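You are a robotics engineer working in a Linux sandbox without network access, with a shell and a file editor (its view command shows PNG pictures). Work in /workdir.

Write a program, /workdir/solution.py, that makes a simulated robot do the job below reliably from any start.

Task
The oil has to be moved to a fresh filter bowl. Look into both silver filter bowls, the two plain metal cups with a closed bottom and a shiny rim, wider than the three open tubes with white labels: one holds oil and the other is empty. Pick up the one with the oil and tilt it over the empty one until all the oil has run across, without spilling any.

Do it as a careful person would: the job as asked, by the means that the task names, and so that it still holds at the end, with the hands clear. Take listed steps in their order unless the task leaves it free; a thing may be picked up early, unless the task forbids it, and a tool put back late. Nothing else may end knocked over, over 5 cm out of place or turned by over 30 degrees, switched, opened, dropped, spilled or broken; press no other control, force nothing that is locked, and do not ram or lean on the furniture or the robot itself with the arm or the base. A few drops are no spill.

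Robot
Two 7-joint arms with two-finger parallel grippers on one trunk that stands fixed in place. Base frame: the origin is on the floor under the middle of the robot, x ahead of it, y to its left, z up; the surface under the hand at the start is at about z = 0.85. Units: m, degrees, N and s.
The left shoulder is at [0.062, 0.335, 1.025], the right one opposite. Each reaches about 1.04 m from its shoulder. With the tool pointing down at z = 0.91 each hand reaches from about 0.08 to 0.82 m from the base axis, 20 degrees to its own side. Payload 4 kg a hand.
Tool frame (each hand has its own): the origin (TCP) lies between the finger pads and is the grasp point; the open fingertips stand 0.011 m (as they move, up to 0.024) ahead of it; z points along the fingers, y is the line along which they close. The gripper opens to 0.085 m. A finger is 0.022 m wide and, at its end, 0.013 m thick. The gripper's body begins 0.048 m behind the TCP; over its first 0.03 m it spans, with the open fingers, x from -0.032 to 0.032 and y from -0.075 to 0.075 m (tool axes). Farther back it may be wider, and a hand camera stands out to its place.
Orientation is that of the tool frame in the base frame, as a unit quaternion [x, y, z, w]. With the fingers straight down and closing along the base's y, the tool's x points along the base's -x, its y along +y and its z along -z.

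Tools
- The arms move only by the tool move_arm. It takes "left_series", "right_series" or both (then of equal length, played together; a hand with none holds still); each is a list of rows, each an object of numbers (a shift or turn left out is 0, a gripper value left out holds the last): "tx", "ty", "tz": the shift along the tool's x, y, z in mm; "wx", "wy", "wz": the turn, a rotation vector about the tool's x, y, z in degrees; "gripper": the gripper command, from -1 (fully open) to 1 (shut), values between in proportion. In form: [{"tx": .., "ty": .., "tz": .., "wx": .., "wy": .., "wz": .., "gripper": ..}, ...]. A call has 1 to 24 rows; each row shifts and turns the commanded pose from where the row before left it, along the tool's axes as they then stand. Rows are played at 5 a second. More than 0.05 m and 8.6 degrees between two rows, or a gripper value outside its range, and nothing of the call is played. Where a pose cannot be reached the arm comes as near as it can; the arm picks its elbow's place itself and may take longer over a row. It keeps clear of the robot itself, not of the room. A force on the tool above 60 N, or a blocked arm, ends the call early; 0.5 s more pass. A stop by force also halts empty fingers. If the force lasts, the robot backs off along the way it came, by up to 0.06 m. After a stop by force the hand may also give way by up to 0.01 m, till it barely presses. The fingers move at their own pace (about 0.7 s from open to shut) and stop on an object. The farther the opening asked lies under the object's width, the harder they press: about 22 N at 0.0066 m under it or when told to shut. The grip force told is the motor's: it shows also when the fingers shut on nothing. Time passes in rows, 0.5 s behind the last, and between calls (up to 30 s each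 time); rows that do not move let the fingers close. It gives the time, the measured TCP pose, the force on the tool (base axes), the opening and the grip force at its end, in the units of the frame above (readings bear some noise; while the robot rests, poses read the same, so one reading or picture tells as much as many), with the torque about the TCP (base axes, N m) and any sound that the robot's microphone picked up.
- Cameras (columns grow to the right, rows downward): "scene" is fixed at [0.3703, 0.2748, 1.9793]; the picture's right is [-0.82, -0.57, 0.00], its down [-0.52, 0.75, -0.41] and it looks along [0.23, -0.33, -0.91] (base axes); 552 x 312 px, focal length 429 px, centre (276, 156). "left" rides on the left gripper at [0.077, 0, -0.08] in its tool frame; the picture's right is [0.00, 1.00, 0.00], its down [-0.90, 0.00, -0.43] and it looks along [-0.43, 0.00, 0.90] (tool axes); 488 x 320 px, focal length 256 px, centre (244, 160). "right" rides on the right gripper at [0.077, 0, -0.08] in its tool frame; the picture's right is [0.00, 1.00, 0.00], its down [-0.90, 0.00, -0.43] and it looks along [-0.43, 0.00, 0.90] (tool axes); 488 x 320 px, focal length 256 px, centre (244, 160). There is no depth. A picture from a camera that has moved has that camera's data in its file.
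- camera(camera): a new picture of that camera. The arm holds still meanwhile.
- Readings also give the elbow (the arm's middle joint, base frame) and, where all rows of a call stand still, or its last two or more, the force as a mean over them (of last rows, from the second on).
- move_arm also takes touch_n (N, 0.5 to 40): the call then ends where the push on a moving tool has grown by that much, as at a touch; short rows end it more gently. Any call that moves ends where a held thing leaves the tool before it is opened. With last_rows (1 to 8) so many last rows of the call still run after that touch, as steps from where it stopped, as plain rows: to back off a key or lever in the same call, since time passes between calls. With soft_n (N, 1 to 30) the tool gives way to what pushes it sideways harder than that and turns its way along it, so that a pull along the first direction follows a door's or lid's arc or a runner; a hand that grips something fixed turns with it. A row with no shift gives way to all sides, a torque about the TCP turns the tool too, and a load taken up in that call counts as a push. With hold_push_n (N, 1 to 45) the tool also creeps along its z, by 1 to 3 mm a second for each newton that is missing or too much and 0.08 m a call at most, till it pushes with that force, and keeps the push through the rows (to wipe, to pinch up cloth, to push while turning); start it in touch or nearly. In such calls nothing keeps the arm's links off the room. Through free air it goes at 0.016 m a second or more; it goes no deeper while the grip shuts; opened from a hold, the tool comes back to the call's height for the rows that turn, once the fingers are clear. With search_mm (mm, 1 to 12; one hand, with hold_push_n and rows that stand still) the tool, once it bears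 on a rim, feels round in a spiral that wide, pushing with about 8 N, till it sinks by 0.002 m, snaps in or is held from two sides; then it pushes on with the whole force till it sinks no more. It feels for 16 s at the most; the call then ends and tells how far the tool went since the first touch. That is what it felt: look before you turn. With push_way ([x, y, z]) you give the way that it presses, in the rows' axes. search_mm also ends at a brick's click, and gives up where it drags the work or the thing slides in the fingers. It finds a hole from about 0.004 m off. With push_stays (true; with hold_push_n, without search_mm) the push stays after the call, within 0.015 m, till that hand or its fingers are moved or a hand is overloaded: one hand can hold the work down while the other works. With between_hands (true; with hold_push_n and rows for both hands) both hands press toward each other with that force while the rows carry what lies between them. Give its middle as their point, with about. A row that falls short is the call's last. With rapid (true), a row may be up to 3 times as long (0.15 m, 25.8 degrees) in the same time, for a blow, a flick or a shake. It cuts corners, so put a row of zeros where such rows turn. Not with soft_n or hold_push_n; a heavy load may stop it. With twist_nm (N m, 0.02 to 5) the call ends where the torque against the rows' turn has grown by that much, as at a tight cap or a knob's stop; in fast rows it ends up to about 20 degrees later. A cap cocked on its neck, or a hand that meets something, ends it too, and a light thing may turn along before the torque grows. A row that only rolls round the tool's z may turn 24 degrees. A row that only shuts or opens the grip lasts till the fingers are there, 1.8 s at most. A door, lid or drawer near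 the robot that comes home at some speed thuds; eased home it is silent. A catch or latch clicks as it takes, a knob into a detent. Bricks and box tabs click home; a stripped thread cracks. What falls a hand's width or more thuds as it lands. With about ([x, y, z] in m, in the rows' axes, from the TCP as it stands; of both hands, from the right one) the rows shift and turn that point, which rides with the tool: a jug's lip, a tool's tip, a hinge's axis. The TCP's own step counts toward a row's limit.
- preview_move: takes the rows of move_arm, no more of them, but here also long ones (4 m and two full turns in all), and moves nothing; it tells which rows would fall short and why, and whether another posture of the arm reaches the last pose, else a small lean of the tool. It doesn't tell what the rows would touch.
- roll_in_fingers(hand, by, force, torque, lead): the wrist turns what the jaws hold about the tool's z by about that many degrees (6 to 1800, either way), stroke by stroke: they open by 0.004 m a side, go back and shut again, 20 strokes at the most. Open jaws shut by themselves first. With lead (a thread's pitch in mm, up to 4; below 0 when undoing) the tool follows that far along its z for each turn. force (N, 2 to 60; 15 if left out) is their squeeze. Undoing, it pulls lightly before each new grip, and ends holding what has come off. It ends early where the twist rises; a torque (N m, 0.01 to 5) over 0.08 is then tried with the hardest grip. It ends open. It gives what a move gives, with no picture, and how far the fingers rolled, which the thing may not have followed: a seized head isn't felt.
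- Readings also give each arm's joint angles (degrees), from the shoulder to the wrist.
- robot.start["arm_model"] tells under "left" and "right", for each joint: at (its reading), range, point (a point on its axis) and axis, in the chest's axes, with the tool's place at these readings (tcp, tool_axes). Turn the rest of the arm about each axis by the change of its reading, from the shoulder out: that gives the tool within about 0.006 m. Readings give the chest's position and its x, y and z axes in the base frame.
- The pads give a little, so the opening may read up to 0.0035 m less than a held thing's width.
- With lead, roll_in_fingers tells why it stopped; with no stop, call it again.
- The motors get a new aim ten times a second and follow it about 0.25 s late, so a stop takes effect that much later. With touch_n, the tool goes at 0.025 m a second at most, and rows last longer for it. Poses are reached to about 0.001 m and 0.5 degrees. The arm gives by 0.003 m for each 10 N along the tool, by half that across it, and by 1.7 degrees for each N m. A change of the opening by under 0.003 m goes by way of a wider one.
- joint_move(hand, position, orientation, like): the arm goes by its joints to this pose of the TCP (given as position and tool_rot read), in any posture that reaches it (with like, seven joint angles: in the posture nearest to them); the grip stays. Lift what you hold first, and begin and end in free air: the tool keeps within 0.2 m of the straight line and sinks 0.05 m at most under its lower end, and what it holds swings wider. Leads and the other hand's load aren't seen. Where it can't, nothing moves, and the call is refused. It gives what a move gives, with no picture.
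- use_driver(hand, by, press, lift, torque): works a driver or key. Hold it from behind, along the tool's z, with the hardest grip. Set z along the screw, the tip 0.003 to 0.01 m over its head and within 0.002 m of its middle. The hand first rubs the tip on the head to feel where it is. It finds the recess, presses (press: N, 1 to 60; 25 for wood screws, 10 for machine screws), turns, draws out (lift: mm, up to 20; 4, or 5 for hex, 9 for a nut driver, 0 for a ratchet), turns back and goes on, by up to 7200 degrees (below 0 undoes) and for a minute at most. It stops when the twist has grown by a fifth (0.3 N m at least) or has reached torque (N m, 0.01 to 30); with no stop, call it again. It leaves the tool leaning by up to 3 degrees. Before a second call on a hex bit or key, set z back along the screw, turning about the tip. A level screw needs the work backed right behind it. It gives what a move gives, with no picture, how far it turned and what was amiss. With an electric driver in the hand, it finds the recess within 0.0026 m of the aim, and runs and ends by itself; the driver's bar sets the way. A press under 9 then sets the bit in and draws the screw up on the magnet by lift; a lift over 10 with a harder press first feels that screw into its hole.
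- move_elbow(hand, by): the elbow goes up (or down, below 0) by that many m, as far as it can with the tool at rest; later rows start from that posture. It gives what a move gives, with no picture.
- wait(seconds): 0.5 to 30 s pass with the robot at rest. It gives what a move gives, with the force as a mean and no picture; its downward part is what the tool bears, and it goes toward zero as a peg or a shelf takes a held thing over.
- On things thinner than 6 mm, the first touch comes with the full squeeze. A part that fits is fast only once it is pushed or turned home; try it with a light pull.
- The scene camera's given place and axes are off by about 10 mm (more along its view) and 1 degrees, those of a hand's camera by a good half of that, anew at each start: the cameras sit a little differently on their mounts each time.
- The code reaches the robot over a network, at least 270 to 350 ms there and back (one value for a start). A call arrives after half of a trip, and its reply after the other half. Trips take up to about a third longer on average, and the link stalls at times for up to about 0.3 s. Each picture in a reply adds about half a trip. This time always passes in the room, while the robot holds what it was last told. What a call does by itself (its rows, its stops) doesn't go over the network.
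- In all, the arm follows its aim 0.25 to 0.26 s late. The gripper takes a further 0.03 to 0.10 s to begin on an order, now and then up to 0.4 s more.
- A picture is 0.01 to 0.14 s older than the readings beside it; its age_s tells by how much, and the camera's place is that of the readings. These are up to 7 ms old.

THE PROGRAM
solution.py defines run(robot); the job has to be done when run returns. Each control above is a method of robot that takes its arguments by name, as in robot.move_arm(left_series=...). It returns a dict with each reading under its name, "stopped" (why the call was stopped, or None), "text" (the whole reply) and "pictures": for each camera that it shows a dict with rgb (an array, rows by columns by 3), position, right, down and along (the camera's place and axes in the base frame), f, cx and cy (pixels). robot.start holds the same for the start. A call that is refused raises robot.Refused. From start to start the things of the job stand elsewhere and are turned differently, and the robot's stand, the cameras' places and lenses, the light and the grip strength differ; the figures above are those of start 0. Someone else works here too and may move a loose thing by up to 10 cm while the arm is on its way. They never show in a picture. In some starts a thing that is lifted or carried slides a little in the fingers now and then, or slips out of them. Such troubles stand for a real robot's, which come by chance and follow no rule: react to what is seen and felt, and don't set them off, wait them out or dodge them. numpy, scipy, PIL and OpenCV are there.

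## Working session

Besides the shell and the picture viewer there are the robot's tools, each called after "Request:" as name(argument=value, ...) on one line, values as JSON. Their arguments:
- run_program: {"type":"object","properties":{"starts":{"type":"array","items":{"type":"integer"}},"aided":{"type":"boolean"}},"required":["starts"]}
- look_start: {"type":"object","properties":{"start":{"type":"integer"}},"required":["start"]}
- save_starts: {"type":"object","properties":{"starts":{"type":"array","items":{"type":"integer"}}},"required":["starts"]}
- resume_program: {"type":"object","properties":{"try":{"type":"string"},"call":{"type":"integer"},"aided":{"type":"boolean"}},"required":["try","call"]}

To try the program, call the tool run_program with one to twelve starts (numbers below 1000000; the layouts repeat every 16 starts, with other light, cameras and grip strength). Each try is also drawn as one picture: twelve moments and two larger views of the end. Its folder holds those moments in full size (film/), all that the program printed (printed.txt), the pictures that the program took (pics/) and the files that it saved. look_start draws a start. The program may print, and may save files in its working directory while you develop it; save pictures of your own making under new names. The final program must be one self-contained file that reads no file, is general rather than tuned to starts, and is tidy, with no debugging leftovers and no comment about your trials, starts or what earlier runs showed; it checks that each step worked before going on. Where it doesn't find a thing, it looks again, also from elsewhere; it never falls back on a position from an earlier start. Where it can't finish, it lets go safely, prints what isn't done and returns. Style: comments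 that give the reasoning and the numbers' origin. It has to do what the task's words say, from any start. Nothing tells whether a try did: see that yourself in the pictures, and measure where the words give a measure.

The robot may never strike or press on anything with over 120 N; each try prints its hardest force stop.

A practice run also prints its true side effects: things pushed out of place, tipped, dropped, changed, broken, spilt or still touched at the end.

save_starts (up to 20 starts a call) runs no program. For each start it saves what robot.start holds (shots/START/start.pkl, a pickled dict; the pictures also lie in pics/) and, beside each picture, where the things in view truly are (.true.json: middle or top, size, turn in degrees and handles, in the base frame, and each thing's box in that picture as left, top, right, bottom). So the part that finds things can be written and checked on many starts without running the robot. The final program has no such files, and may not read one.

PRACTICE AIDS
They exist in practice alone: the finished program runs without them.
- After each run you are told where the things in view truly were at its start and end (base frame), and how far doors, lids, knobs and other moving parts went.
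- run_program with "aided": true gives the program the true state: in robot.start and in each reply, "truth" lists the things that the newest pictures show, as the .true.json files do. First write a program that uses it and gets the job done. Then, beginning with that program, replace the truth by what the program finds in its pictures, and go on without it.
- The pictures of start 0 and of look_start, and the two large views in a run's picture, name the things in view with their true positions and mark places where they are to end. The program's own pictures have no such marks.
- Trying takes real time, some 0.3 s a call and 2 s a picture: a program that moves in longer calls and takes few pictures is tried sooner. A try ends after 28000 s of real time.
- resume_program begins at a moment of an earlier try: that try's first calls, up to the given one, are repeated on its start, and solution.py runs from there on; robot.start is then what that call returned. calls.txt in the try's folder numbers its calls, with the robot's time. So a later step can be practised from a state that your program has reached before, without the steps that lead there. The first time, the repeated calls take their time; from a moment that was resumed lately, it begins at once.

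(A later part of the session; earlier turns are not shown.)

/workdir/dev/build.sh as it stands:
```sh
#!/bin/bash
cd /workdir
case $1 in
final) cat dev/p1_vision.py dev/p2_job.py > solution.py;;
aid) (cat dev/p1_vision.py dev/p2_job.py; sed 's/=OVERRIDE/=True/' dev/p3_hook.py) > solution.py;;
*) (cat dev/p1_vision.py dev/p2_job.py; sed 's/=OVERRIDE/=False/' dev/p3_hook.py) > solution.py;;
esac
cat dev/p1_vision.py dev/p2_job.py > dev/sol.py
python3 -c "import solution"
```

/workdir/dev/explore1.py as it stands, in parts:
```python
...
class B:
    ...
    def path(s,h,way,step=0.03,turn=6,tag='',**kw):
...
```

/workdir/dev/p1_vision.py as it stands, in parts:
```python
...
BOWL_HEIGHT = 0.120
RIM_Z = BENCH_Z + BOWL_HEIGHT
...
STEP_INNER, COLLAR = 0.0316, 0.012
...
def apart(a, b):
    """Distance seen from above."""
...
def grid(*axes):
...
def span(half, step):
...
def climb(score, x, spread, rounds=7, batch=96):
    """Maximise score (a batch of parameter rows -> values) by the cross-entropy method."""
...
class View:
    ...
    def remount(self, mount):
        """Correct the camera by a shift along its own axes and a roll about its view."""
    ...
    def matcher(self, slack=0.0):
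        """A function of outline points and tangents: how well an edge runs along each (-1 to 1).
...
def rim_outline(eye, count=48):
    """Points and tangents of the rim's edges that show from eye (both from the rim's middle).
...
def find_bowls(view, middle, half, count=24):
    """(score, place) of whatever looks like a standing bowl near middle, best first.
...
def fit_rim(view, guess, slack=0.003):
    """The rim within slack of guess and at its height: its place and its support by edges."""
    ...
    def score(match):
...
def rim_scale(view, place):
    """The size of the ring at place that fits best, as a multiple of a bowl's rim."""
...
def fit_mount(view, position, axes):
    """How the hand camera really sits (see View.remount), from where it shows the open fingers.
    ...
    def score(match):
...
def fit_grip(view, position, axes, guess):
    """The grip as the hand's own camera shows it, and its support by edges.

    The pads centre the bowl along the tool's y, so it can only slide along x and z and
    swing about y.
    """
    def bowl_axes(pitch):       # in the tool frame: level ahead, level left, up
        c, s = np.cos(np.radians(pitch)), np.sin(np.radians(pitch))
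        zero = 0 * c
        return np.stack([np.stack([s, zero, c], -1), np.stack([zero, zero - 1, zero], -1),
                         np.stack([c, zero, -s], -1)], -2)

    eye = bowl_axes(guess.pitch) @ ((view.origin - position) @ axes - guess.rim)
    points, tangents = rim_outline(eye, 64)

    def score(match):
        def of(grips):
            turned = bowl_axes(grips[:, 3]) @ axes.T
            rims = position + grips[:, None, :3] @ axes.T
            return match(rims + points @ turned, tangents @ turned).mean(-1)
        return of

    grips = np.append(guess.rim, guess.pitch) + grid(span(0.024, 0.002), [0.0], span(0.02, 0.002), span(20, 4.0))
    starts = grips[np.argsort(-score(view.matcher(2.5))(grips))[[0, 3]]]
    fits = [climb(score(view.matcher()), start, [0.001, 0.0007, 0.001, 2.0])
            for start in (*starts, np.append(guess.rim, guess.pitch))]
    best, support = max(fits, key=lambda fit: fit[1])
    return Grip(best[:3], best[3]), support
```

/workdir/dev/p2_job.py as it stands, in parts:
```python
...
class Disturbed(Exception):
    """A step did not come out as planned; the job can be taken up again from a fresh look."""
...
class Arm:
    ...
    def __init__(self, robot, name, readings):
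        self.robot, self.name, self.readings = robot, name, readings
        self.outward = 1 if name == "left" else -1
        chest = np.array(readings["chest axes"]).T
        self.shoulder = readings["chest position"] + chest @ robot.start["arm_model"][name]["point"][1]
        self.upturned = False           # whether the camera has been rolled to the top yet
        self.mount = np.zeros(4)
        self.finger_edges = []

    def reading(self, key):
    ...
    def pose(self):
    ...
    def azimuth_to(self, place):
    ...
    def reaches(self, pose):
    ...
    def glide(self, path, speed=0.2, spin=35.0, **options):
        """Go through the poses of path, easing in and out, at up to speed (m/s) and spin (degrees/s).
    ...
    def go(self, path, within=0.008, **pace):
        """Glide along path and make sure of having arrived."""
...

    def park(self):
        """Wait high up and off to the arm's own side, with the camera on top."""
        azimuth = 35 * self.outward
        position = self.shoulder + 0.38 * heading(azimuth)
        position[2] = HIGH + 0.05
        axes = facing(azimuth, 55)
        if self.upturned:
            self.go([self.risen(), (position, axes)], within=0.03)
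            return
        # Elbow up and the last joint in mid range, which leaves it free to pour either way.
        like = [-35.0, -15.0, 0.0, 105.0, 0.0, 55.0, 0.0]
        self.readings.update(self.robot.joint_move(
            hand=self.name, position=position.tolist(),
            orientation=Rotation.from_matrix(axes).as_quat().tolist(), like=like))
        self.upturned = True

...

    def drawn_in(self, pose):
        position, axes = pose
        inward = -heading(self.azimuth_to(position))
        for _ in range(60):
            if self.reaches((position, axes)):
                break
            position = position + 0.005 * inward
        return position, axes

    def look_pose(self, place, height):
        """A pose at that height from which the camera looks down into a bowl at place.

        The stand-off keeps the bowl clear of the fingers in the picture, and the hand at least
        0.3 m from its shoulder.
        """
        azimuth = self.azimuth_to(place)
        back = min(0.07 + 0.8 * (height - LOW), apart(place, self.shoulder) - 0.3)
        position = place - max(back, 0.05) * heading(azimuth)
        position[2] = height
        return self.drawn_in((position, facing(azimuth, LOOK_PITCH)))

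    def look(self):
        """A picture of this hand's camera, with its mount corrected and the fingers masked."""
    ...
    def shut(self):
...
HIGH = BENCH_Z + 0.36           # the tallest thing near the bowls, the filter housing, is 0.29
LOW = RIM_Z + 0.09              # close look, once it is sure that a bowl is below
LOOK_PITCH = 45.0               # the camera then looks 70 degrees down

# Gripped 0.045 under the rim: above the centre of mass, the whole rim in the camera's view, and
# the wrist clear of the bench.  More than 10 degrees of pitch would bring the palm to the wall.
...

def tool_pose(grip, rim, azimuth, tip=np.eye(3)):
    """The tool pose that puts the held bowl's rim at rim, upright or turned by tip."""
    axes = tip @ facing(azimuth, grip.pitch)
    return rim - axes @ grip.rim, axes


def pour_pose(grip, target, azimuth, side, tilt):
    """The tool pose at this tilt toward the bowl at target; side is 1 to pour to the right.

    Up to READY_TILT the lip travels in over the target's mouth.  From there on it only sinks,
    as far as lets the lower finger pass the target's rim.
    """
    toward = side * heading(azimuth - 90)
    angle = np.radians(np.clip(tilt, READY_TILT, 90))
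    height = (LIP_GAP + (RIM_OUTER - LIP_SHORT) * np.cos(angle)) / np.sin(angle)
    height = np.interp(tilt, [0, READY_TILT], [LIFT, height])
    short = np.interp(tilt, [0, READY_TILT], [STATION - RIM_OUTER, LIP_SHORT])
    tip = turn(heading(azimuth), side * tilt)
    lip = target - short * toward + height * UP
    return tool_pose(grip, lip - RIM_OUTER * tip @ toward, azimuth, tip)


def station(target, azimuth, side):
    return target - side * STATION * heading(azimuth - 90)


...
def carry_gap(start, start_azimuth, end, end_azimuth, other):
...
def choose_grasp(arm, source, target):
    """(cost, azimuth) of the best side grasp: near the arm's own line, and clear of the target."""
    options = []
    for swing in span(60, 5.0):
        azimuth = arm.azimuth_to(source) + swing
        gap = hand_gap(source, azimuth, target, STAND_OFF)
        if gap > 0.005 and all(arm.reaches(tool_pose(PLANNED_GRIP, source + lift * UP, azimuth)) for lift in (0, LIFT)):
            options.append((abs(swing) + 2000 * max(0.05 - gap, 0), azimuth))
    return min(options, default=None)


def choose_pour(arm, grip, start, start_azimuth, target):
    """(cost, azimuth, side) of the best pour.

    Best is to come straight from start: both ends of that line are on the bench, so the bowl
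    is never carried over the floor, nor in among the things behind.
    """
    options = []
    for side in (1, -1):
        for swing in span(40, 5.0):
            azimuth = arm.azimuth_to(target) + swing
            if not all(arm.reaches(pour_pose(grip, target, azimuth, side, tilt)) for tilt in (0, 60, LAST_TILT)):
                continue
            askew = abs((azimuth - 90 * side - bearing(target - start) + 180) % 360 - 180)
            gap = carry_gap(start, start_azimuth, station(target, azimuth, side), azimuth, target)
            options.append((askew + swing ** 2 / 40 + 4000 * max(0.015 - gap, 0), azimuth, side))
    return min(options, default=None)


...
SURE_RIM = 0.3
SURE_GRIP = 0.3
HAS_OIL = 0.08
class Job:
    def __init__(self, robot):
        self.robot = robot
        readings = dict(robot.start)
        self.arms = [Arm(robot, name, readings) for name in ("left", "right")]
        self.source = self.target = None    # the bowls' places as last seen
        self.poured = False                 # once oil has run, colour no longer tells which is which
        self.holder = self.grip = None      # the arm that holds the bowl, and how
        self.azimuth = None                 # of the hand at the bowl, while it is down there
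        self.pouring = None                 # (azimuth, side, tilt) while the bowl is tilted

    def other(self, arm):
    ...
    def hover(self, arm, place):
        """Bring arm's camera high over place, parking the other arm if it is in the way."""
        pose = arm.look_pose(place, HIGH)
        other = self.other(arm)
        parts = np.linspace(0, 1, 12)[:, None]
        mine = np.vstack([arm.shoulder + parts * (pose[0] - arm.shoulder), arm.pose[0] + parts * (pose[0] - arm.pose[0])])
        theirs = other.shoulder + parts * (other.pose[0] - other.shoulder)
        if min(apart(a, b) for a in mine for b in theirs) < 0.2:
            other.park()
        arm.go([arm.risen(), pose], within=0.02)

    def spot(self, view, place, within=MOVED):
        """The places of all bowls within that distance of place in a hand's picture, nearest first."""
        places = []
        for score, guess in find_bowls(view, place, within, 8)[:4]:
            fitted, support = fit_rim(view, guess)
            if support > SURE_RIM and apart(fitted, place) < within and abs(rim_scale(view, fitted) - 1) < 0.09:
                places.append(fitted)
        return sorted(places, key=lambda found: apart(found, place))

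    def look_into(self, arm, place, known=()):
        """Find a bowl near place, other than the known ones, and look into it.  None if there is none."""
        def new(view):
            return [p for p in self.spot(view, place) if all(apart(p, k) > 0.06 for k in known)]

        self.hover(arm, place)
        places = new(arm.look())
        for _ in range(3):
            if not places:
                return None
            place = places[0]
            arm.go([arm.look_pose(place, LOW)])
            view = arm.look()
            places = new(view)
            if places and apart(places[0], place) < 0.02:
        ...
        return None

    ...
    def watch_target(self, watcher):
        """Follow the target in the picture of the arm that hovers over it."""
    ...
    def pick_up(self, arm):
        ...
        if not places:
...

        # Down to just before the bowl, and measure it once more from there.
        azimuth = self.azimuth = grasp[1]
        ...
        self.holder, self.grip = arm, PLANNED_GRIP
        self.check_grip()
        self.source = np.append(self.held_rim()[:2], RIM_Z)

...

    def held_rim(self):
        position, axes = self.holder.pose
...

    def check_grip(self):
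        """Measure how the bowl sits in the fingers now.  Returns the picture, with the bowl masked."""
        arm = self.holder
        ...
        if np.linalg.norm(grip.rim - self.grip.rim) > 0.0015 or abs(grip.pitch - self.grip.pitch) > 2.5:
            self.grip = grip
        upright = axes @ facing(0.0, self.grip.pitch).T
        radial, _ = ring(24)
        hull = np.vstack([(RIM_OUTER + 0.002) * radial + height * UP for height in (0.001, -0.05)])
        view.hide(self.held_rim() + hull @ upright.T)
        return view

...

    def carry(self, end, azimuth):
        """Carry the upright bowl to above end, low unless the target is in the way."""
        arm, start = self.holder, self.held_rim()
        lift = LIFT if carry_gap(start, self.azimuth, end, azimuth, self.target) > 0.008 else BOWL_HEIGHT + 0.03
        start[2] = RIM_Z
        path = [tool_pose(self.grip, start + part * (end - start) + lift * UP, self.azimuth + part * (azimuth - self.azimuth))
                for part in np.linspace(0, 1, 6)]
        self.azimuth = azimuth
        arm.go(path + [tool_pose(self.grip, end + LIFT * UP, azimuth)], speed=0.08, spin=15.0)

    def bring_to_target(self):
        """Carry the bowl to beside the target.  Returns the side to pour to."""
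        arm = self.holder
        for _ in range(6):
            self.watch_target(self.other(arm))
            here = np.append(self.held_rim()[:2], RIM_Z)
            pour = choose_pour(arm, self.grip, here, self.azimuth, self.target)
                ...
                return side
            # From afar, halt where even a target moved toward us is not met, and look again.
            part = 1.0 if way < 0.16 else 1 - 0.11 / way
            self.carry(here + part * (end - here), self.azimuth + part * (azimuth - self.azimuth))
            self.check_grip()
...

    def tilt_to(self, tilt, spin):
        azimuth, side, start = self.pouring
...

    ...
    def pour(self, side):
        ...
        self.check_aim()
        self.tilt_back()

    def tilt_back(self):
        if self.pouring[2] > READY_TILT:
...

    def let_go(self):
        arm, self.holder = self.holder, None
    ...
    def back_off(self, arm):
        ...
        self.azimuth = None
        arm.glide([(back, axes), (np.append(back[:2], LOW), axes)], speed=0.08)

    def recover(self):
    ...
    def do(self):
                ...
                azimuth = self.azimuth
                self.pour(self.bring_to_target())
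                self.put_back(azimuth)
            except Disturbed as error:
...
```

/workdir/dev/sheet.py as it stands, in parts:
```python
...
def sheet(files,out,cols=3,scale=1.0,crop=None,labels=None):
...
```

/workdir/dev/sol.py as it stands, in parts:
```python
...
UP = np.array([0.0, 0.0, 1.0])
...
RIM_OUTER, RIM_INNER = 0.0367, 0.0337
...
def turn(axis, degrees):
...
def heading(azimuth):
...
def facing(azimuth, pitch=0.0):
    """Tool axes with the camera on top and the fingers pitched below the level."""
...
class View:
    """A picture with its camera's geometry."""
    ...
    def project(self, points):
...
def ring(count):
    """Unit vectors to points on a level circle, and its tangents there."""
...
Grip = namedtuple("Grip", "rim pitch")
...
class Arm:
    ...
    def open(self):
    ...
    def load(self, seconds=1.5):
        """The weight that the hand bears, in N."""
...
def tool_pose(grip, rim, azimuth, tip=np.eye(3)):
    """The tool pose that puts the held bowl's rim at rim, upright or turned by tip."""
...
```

View /workdir/dev/a.png

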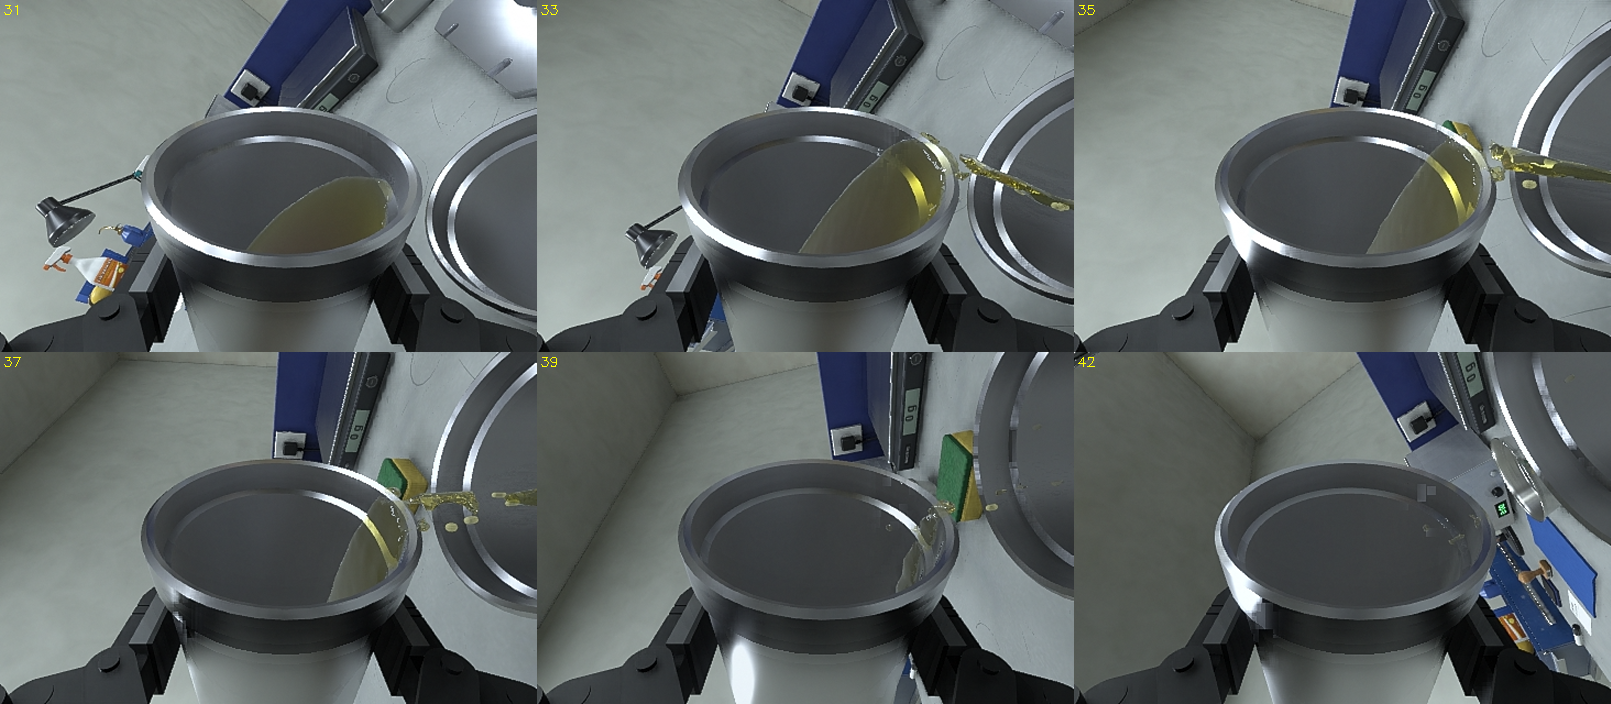

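```bash
cd /workdir && python3 - <<'E'
import pickle,numpy as np,sys
sys.path.insert(0,'dev')
from sol import *
from sheet import sheet
L=pickle.load(open('runs/002_start0/log.pkl','rb'))
ims=[];lab=[]
for t,r in L:
    if t in ('t60_right','t70_right','t80_right','t90_right','t100_right','t110_right'):
        v=View(r['pictures']['right'])
        T=[np.array(x['centre']) for x in r['truth'] if x['name']=='filter bowl' and x['tilt']==0]
        c=v.project(T[0]+[0,0,.06]).astype(int)
        im=cv2.cvtColor(v.rgb,cv2.COLOR_RGB2BGR)
        im=cv2.copyMakeBorder(im,100,100,100,100,0)[c[1]+30:c[1]+150,c[0]+20:c[0]+180]
        ims.append(im);lab.append(t)
sheet(ims,'dev/a.png',3,3.2,labels=lab)
for t,r in L:
    if t=='w' or t.startswith('w'): print(t,r.get('left_mean force'),end='; ')
E
grep -v '^ *$' runs/002_start0/printed.txt | grep -B3 -A3 "out of reach" | cut -c1-400
```

```text
w0 [0.04, -0.15, 0.01]; w1 [0.13, -0.02, -4.17]; w [0.03, 0.16, -4.05]; w [-0.19, -0.23, -4.2]; w [0.13, 0.17, -3.57]; w [0.11, -0.22, -2.81]; w [0.04, 0.14, -2.48]; w [0.15, -0.16, -2.1]; w [0.26, 0.05, -2.38]; w [0.1, -0.06, -2.5]; w [-0.1, 0.19, -2.6]; w1 [-0.08, -0.02, -2.3]; right_grasp_force: 0.0
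right_joint angles: [51.0, -13.6, 42.2, 72.1, 10.3, 117.4, 175.2]
right_elbow: [0.008, -0.4091, 1.4367]
right hand out of reach, approached as far as the arm can: row 9 (row 9: joint 6, 7 at its end (1 is at the shoulder); short by 0.011 m and 0.0 degrees)
right joints allow a turn about the tool's z of: [360.0, 0.0]
chest position: [-0.0003, -0.0001, 1.0247]
chest axes: [[1.0, 0.0, 0.0001], [0.0, 1.0, 0.0], [-0.0001, 0.0, 1.0]]
```

View /workdir/dev/a.png

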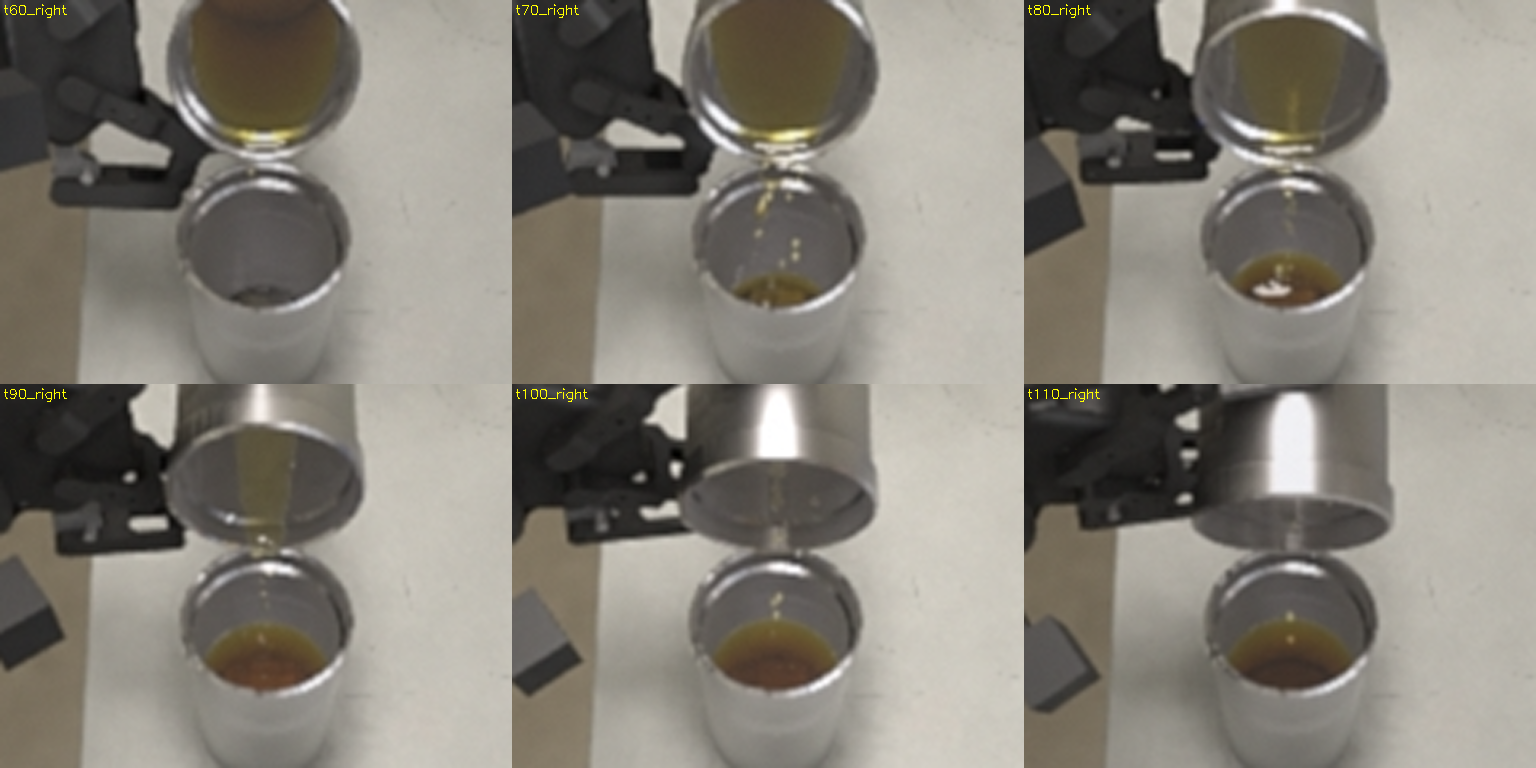

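```bash
cd /workdir && python3 - <<'E'
import numpy as np,sys
sys.path.insert(0,'dev')
from sol import *
def hull(grip,side):
    z=np.linspace(-0.1,0.017,40); y=np.interp(z,[-0.029,-0.003],[0.072,0.050])
    f=np.array([(x,side*b,c) for x in np.linspace(-0.014,0.014,8) for b,c in zip(y,z)])
    rad,_=ring(36)
    b=np.vstack([RIM_OUTER*rad-d*UP for d in np.linspace(0,0.12,41)])@facing(0,grip.pitch)+grip.rim
    return np.vstack([f,b])
def h(grip,tilt,short,m,ahead=0):
    toward=heading(-90); tip=turn(heading(0),tilt)
    p,ax=tool_pose(grip,-short*toward-ahead*heading(0)-RIM_OUTER*tip@toward,0,tip)
    P=p+hull(grip,1)@ax.T
    out=np.maximum(np.hypot(P[:,0],P[:,1])-RIM_OUTER,0)
    k=out<m
    return (np.sqrt(m*m-out[k]**2)-P[k,2]).max() if k.any() else 0
T=[30,40,45,50,55,60,65,70,75,80,90,100,120]
print(T)
for s in (0.045,0.06,0.065,0.07):
  for short,ahead in ((0.008,0),(0.013,0),(0.008,0.004)):
    g=Grip(np.array([s,0,0.003])@facing(0.).T@facing(0.,10),10)
    print(s,short,ahead,[int(1000*h(g,t,short,0.007,ahead)) for t in T])
E
```

```text
[30, 40, 45, 50, 55, 60, 65, 70, 75, 80, 90, 100, 120]
0.045 0.008 0 [70, 70, 68, 64, 60, 56, 52, 49, 47, 44, 34, 20, 7]
0.045 0.013 0 [70, 69, 66, 61, 57, 53, 50, 48, 45, 40, 17, 7, 7]
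0.045 0.008 0.004 [70, 69, 66, 61, 57, 53, 50, 48, 46, 42, 30, 17, 7]
0.06 0.008 0 [83, 79, 72, 66, 61, 57, 53, 40, 14, 12, 7, 7, 7]
0.06 0.013 0 [83, 74, 68, 63, 58, 54, 18, 16, 13, 11, 7, 7, 7]
0.06 0.008 0.004 [83, 75, 68, 63, 59, 55, 47, 17, 14, 12, 7, 7, 7]
0.065 0.008 0 [88, 80, 73, 67, 62, 57, 21, 17, 14, 12, 7, 7, 7]
0.065 0.013 0 [87, 75, 69, 64, 59, 21, 18, 16, 13, 11, 7, 7, 7]
0.065 0.008 0.004 [87, 76, 69, 64, 59, 51, 20, 17, 14, 12, 7, 7, 7]
0.07 0.008 0 [92, 81, 74, 67, 62, 24, 21, 17, 14, 12, 7, 7, 7]
0.07 0.013 0 [91, 76, 70, 64, 25, 21, 18, 16, 13, 11, 7, 7, 7]
0.07 0.008 0.004 [91, 77, 70, 65, 57, 24, 20, 17, 14, 12, 7, 7, 7]
```

```bash
cd /workdir && cp dev/p2_job.py dev/p2_job_v1.py && cp dev/p1_vision.py dev/p1_vision_v1.py && python3 - <<'E'
import re
s=open('dev/p1_vision.py').read()
a=s.index('    eye = bowl_axes(guess.pitch) @')
s=s[:a]+'''    def score(near, slack=0.0):
        match = view.matcher(slack)
        eye = bowl_axes(near[3]) @ ((view.origin - position) @ axes - near[:3])
        points, tangents = rim_outline(eye, 64)

        def of(grips):
            turned = bowl_axes(grips[:, 3]) @ axes.T
            rims = position + grips[:, None, :3] @ axes.T
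            return match(rims + points @ turned, tangents @ turned).mean(-1)
        return of

    # From where the pads meet the rim to where they meet the lower third of the wall.
    last = np.append(guess.rim, guess.pitch)
    grips = grid(np.arange(0.0, 0.082, 0.002), [0.0], last[2] + span(0.016, 0.002), last[3] + span(16, 4.0))
    starts = grips[np.argsort(-score(last, 2.5)(grips))[[0, 3, 10]]]
    fits = [climb(score(start), start, [0.001, 0.0007, 0.001, 2.0]) for start in (*starts, last)]
    best, support = max(fits, key=lambda fit: fit[1])
    return Grip(best[:3], best[3]), support
'''
open('dev/p1_vision.py','w').write(s)

s=open('dev/p2_job.py').read()
def rep(a,b,cnt=1):
    global s
    assert s.count(a)>=1,a
    s=s.replace(a,b)
def between(a,b,new):
    global s
    i=s.index(a); j=s.index(b,i)
    s=s[:i]+new+s[j:]
rep('''        self.upturned = False           # whether the camera has been rolled to the top yet
''','')
between('    def park(self):','    def drawn_in','''    def raise_elbow(self):
        """The robot lets the elbow drift sideways and down, toward the trunk; joint 3 shows how far."""
        if abs(self.reading("joint angles")[2]) > 15:
            self.readings.update(self.robot.move_elbow(hand=self.name, by=0.2))

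    def park(self):
        """Wait high up and off to the arm's own side, with the camera on top."""
        if self.pose[0][2] < HIGH - 0.05:
            self.go([self.risen()], within=0.03)
        azimuth = 35 * self.outward
        position = self.shoulder + 0.38 * heading(azimuth)
        position[2] = HIGH + 0.05
        if apart(position, self.pose[0]) < 0.02:
            return
        # Elbow up and the last joint in mid range, which leaves it free to pour either way.
        like = [-azimuth, -15.0, 0.0, 90.0, 0.0, 70.0, 0.0]
        self.readings.update(self.robot.joint_move(
            hand=self.name, position=position.tolist(),
            orientation=Rotation.from_matrix(facing(azimuth, 55)).as_quat().tolist(), like=like))

    def risen(self):
        """The present pose lifted clear of all that stands on the bench, drawn in if need be."""
        position = self.pose[0]
        position[2] = max(position[2], HIGH)
        return self.drawn_in((position, facing(self.azimuth_to(position), LOOK_PITCH)))

''')
between('# Gripped 0.045 under the rim','def tool_pose','''# Gripped 0.065 under the rim: just above the centre of mass, with the rim still in the camera's
# view and room to slide.  The pitch keeps the wrist off the bench; more would bring the palm to the wall.
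GRIP_PITCH = 10.0
PLANNED_GRIP = Grip(np.array([0.065, 0.0, 0.003]) @ facing(0.0).T @ facing(0.0, GRIP_PITCH), GRIP_PITCH)
STAND_OFF, STAND_ABOVE = 0.075, 0.06    # the last look before the grasp
LIFT = 0.045                            # clears the flat things on the bench, and is a short fall
LOAD_REACH = 0.92                       # farther out, the shoulder stalls when it lifts the full bowl

STATION = 0.125                 # between the bowls' axes when the tilt begins
READY_TILT, LAST_TILT = 45.0, 125.0     # half full, the bowl begins to run at about 62 degrees
LIP_SHORT = 0.007               # the lip stays this far before the middle: the stream leaps about as far
LIP_HEIGHT = 0.028              # the least: a short fall, with room for the bowl to slide
CLEARANCE = 0.008               # to the target's rim; twice the errors of its place and the grip together


''')
between('def pour_pose','def station','''def lip_short(tilt):
    """Up to READY_TILT the lip travels in over the target's mouth; then it stays there."""
    return np.interp(tilt, [0, READY_TILT], [STATION - RIM_OUTER, LIP_SHORT])


def lip_heights(grip, tilts):
    """How high over the target's rim the lip has to be for the bowl and the lower finger to pass it."""
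    # In the tool frame: the finger's back is 0.05 out at the pad and 0.072 at the knuckle.
    finger = grid(span(0.014, 0.007), [0.0], np.linspace(-0.07, 0.017, 30))
    finger[:, 1] = np.interp(finger[:, 2], [-0.029, -0.003], [0.072, 0.050])
    wall = [RIM_OUTER * heading(a) - depth * UP for a in range(-150, -29, 10) for depth in np.linspace(0, 0.08, 21)]
    hull = np.vstack([(finger - grip.rim) @ facing(0.0, grip.pitch).T, wall]) - RIM_OUTER * heading(-90)

    every = np.arange(0.0, LAST_TILT + 1, 2.5)
    needed = []
    for tilt in every:
        points = hull @ turn(heading(0), tilt).T + lip_short(tilt) * heading(90)
        outside = np.maximum(np.hypot(points[:, 0], points[:, 1]) - RIM_OUTER, 0)
        near = outside < CLEARANCE
        over_rim = np.sqrt(CLEARANCE ** 2 - outside[near] ** 2) - points[near, 2]
        over_bench = LIFT - BOWL_HEIGHT * (1 - np.cos(np.radians(tilt)))
        needed.append(max(over_bench, over_rim.max(initial=LIP_HEIGHT)))
    # Rising and sinking by 2 mm a degree at most keeps the stream steady.
    return [(needed - 0.002 * abs(every - tilt)).max() for tilt in tilts]


def pour_poses(grip, target, azimuth, side, tilts):
    """The tool poses at these tilts toward the bowl at target; side is 1 to pour to the right."""
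    toward = side * heading(azimuth - 90)
    poses = []
    for tilt, height in zip(tilts, lip_heights(grip, tilts)):
        tip = turn(heading(azimuth), side * tilt)
        lip = target - lip_short(tilt) * toward + height * UP
        poses.append(tool_pose(grip, lip - RIM_OUTER * tip @ toward, azimuth, tip))
    return poses


def grip_depth(grip):
    """How far under the rim the pads are."""
    return (facing(0.0, grip.pitch) @ grip.rim)[2]


def lift_at(arm, place):
    """The carrying height: beyond LOAD_REACH the bowl only skims the bench."""
    return np.interp(apart(place, arm.shoulder), [LOAD_REACH, LOAD_REACH + 0.03], [LIFT, 0.006])


''')
rep('''        if gap > 0.005 and all(arm.reaches(tool_pose(PLANNED_GRIP, source + lift * UP, azimuth)) for lift in (0, LIFT)):''',
'''        if gap > 0.005 and arm.reaches(tool_pose(PLANNED_GRIP, source, azimuth)):''')
rep('''            if not all(arm.reaches(pour_pose(grip, target, azimuth, side, tilt)) for tilt in (0, 60, LAST_TILT)):
                continue
''','''            poses = pour_poses(grip, target, azimuth, side, (0, 60, LAST_TILT))
            if not all(arm.reaches(pose) and apart(pose[0], arm.shoulder) < LOAD_REACH + 0.02 for pose in poses):
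                continue
''')
rep('SURE_GRIP = 0.3','SURE_GRIP = 0.4')
rep('''        self.source = self.target = None    # the bowls' places as last seen
''','''        self.source = self.target = None    # the bowls' places as last seen
        self.home = None                    # where the oil bowl was first picked up
''')
rep('''        arm.go([arm.risen(), pose], within=0.02)
''','''        arm.go([arm.risen(), pose], within=0.02)
        arm.raise_elbow()
''')
between('        places = []\n        for score, guess','    def look_into','''        fits = [fit_rim(view, guess, 0.006) for _, guess in find_bowls(view, place, within, 8)[:4]]
        places = [fitted for fitted, support in fits
                  if support > SURE_RIM and apart(fitted, place) < within and abs(rim_scale(view, fitted) - 1) < 0.09]
        return sorted(places, key=lambda found: apart(found, place))

''')
between('        # Down to just before the bowl','    def held_rim','''        # Down to just before the bowl, and measure it once more from there.  The wrist passes
        # through its straight position on the way, which is smooth only in the arm's own plane.
        arm.raise_elbow()
        azimuth = self.azimuth = grasp[1]
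        before = self.source - STAND_OFF * heading(azimuth)
        arm.go([arm.drawn_in(tool_pose(PLANNED_GRIP, before + 0.13 * UP, arm.azimuth_to(before))),
                arm.drawn_in(tool_pose(PLANNED_GRIP, before + 0.13 * UP, azimuth)),
                tool_pose(PLANNED_GRIP, before + STAND_ABOVE * UP, azimuth)], speed=0.1)
        place, support = fit_rim(arm.look(), self.source, 0.008)
        if support < SURE_RIM:
            raise Disturbed("the oil bowl moved while the hand came down")
        self.source = place
        arm.go([tool_pose(PLANNED_GRIP, place - 0.06 * heading(azimuth), azimuth),
                tool_pose(PLANNED_GRIP, place, azimuth)], within=0.002, speed=0.05)
        arm.shut()
        self.holder, self.grip = arm, PLANNED_GRIP
        self.check_grip()
        self.source = self.under_bowl()
        if self.home is None:
            self.home = self.source

        arm.go([tool_pose(self.grip, self.source + lift_at(arm, self.source) * UP, azimuth)], speed=0.05)
        self.check_grip()

''')
rep('''    def check_grip(self):
        """Measure how the bowl sits in the fingers now.  Returns the picture, with the bowl masked."""''',
'''    def under_bowl(self):
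        """The place that the held bowl would have if it were set straight down."""
        return np.append(self.held_rim()[:2], RIM_Z)

    def check_grip(self):
        """Measure how the bowl sits in the fingers now.  Returns the picture, with the bowl masked."""''')
rep('''            self.grip = grip
        upright''','''            self.grip = grip
        # The pads are 0.022 wide and hold badly once they reach the collar.
        if grip_depth(grip) < COLLAR + 0.025 or abs(grip.pitch - GRIP_PITCH) > 10:
            raise Disturbed("the bowl has slid too far in the fingers")
        upright''')
between('    def carry(self, end, azimuth):','    def bring_to_target','''    def carry(self, end, azimuth):
        """Carry the upright bowl to above end, low unless the target is in the way."""
        arm, start, start_azimuth = self.holder, self.under_bowl(), self.azimuth
        over = carry_gap(start, start_azimuth, end, azimuth, self.target) < 0.004
        path = []
        for part in np.linspace(0, 1, 9):
            place = start + part * (end - start)
            lift = BOWL_HEIGHT + 0.03 if over else lift_at(arm, place)
            path.append(tool_pose(self.grip, place + lift * UP, start_azimuth + part * (azimuth - start_azimuth)))
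        self.azimuth = azimuth
        arm.go(path + [tool_pose(self.grip, end + lift_at(arm, end) * UP, azimuth)], speed=0.08, spin=15.0)

''')
rep('''        for _ in range(6):
            self.watch_target(self.other(arm))
            here = np.append(self.held_rim()[:2], RIM_Z)''','''        for _ in range(10):
            self.watch_target(self.other(arm))
            here = self.under_bowl()''')
rep('''            # From afar, halt where even a target moved toward us is not met, and look again.
            part = 1.0 if way < 0.16 else 1 - 0.11 / way
''','''            # In short stages, so that a slide or a moved target is seen in time.
            part = 1 / np.ceil(max(way, 0.01) / 0.11)
''')
rep('''            self.check_grip()
        raise Disturbed("the bowl to be filled does not stay put")''','''            arm.raise_elbow()
            self.check_grip()
        raise Disturbed("the bowl to be filled does not stay put")''')
between('    def tilt_to(self','    def let_go','''    def tilt_to(self, tilt, spin, **options):
        azimuth, side, start = self.pouring
        path = pour_poses(self.grip, self.target, azimuth, side, np.linspace(start, tilt, int(abs(tilt - start) / 3) + 2))
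        position, axes = self.holder.pose
        position[2] = max(position[2], path[0][0][2])       # after a slide: up first, then across
        try:
            self.holder.go([(position, axes)] + path, within=0.003, speed=0.05, spin=spin, **options)
        finally:
            upright = self.holder.pose[1] @ facing(0.0, self.grip.pitch)[2]
            self.pouring = azimuth, side, np.degrees(np.arccos(np.clip(upright[2], -1, 1)))

    def check_aim(self):
        """Measure the grip and the target's rim, both in one picture of the pouring hand."""
        place, support = fit_rim(self.check_grip(), self.target, 0.012)
        if support < SURE_RIM:
            raise Disturbed("the bowl to be filled is not under the lip")
        if apart(place, self.target) > 0.0015:
            self.target = place

    def pour(self, side):
        arm = self.holder
        self.pouring = self.azimuth, side, 0.0
        self.tilt_to(READY_TILT, 15.0)
        arm.raise_elbow()
        full = arm.load()
        # Slowly while the oil runs (it is out at 100 degrees), so that the stream stays thin and short.
        # Past 70 degrees too little of the target's rim shows to measure it.
        for tilt, spin in ((55, 6.0), (66, 4.0), (77, 4.0), (88, 4.0), (102, 6.0), (LAST_TILT, 10.0)):
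            if self.pouring[2] < 70:
                self.check_aim()
            else:
                self.check_grip()
            self.poured = self.poured or tilt > 60
            self.tilt_to(tilt, spin, touch_n=6.0)
        empty = arm.load(5.0)       # and the film on the wall has time to drain
        print(f"poured {full - empty:.1f} N of oil")
        self.check_grip()
        self.tilt_back()

    def tilt_back(self):
        if self.pouring[2] > READY_TILT + 5:
            self.tilt_to(READY_TILT, 20.0)
        self.tilt_to(0.0, 20.0)
        self.pouring = None
        self.holder.raise_elbow()

    # ----- putting down

    def put_back(self):
        self.check_grip()
        grasp = choose_grasp(self.holder, self.home, self.target)
        if grasp is None:
            self.carry_aside()
        else:
            stages = int(np.ceil(apart(self.under_bowl(), self.home) / 0.15))
            for left in range(stages, 0, -1):
                here = self.under_bowl()
                self.carry(here + (self.home - here) / left, self.azimuth + (grasp[1] - self.azimuth) / left)
                self.check_grip()
        self.set_down()

    def carry_aside(self):
        """To the nearest spot between the bowl's last stand and the target, where there must be bench."""
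        here = self.under_bowl()
        way = apart(self.source, self.target)
        spots = [self.source + (self.target - self.source) * step / way for step in np.arange(0, max(way - 0.15, 0.001), 0.01)]
        spot = min(spots, key=lambda place: apart(place, here))
        if apart(spot, here) > 0.015:
            self.carry(spot, self.azimuth)

    def set_down(self):
        """Lower the upright bowl till the bench takes it, and let go."""
        self.source = self.under_bowl()
        # The bowl weighs 2.3 N empty, so a change of 4 N means that it stands.
        self.holder.glide([tool_pose(self.grip, self.source - 0.012 * UP, self.azimuth)], speed=0.015, touch_n=4.0)
        self.let_go()

''')
rep('''        arm.glide([(back, axes), (np.append(back[:2], LOW), axes)], speed=0.08)
''','''        above = np.append(back[:2], LOW)
        arm.glide([(back, axes), (above, axes), (above, facing(arm.azimuth_to(above), GRIP_PITCH))], speed=0.08)
        arm.raise_elbow()
''')
rep('''                self.tilt_back()
            self.set_down()''','''                self.tilt_back()
            self.carry_aside()
            self.set_down()''')
rep('''                azimuth = self.azimuth
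                self.pour(self.bring_to_target())
                self.put_back(azimuth)''','''                self.pour(self.bring_to_target())
                self.put_back()''')
open('dev/p2_job.py','w').write(s)
E
dev/build.sh dev && python3 - <<'E'
import sys,time; sys.path.insert(0,'/workdir/dev')
from sol import *
T=list(range(0,126,5))
t=time.time();print([round(1000*h) for h in lip_heights(PLANNED_GRIP,T)],time.time()-t, grip_depth(PLANNED_GRIP))
g=Grip(PLANNED_GRIP.rim-[0.025,0,-0.004],10);print([round(1000*h) for h in lip_heights(g,T)])
import pickle
L=pickle.load(open('/workdir/runs/007_start4/log.pkl','rb'))
for i in (22,34,67,70):
    r=L[i][2]; v=View(r['pictures']['left']); rr=L[i-1][2]
    p=np.array(rr['left_position']);ax=Rotation.from_quat(rr['left_tool_rot']).as_matrix()
    r0=L[19][2]; v0=View(r0['pictures']['left']); m,_=fit_mount(v0,np.array(L[18][2]['left_position']),Rotation.from_quat(L[18][2]['left_tool_rot']).as_matrix())
    v.remount(m); t=time.time(); print(i,fit_grip(v,p,ax,PLANNED_GRIP),time.time()-t)
E
python3 dev/plan_t.py | head -20
```

```text
[45, 45, 43, 45, 55, 62, 69, 73, 74, 76, 69, 64, 60, 53, 43, 33, 28, 28, 28, 28, 28, 28, 28, 28, 28, 28] 0.006494045257568359 0.065
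[45, 45, 43, 41, 48, 57, 64, 66, 67, 67, 65, 62, 58, 54, 51, 48, 46, 45, 42, 39, 34, 29, 28, 28, 28, 28]
22 (Grip(rim=array([ 0.044032  , -0.00021348, -0.00631387]), pitch=np.float64(11.217184233348766)), 0.6513585289109254) 0.8132047653198242
34 (Grip(rim=array([ 0.044164  ,  0.00055992, -0.00611939]), pitch=np.float64(11.113765760757142)), 0.637346725573104) 0.3912849426269531
67 (Grip(rim=array([5.00452927e-03, 1.88026263e-06, 2.72110021e-04]), pitch=np.float64(12.212562053068735)), 0.6768592903934739) 0.41014695167541504
70 (Grip(rim=array([ 0.00551165, -0.00038233, -0.00016014]), pitch=np.float64(11.970993529427195)), 0.6807689876843704) 0.8027942180633545
Grip(rim=array([ 0.06453345,  0.        , -0.00833271]), pitch=10.0)
0 left [ 0. -7.] -7 0.34 [  1. -47.   1.] -47 0.022
1 left [  0. -21.] -21 0.085 [  1. -32.   1.] -37 0.022
2 left [ 0. -6.] -6 0.309 [  2. -49.   1.] -44 0.022
3 left [  0. -26.] -26 0.204 [  3. -58.   1.] -53 0.022
4 left [  0. -36.] -36 0.204 [ 31. -35.   1.] -55 0.022
5 left [ 21. -36.] -16 0.049 [ 23. -45.   1.] -25 0.022
6 left [  5. -20.] -15 0.057 [ 31. -48.   1.] -28 0.022
7 left [ 0. -7.] -7 0.208 [  8. -15.   1.] -30 0.022
8 left [  0. -18.] -18 0.119 [  6. -49.   1.] -39 0.022
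9 left [  0. -10.] -10 0.259 [  3. -47.   1.] -42 0.022
10 left [  0. -10.] -10 0.182 [  3. -44.   1.] -39 0.022
11 left [ 0. -6.] -6 0.184 [  8. -45.   1.] -30 0.022
12 left [  0. -19.] -19 0.238 [  3. -43.   1.] -53 0.022
13 left [  0. -24.] -24 0.081 [  4. -30.   1.] -40 0.022
14 left [  0. -17.] -17 0.275 [  6. -56.   1.] -46 0.022
15 left [ 0. -9.] -9 0.279 [  3. -55.   1.] -45 0.022
scene 23 [(0.8715391887779353, array([ 0.087 , -0.3305,  0.97  ])), (0.8622333880567664, array([ 0.774, -0.08 ,  0.97 ])), (0.8481167856980208, array([0.8375, 0.239 , 0.97  ]))]
```

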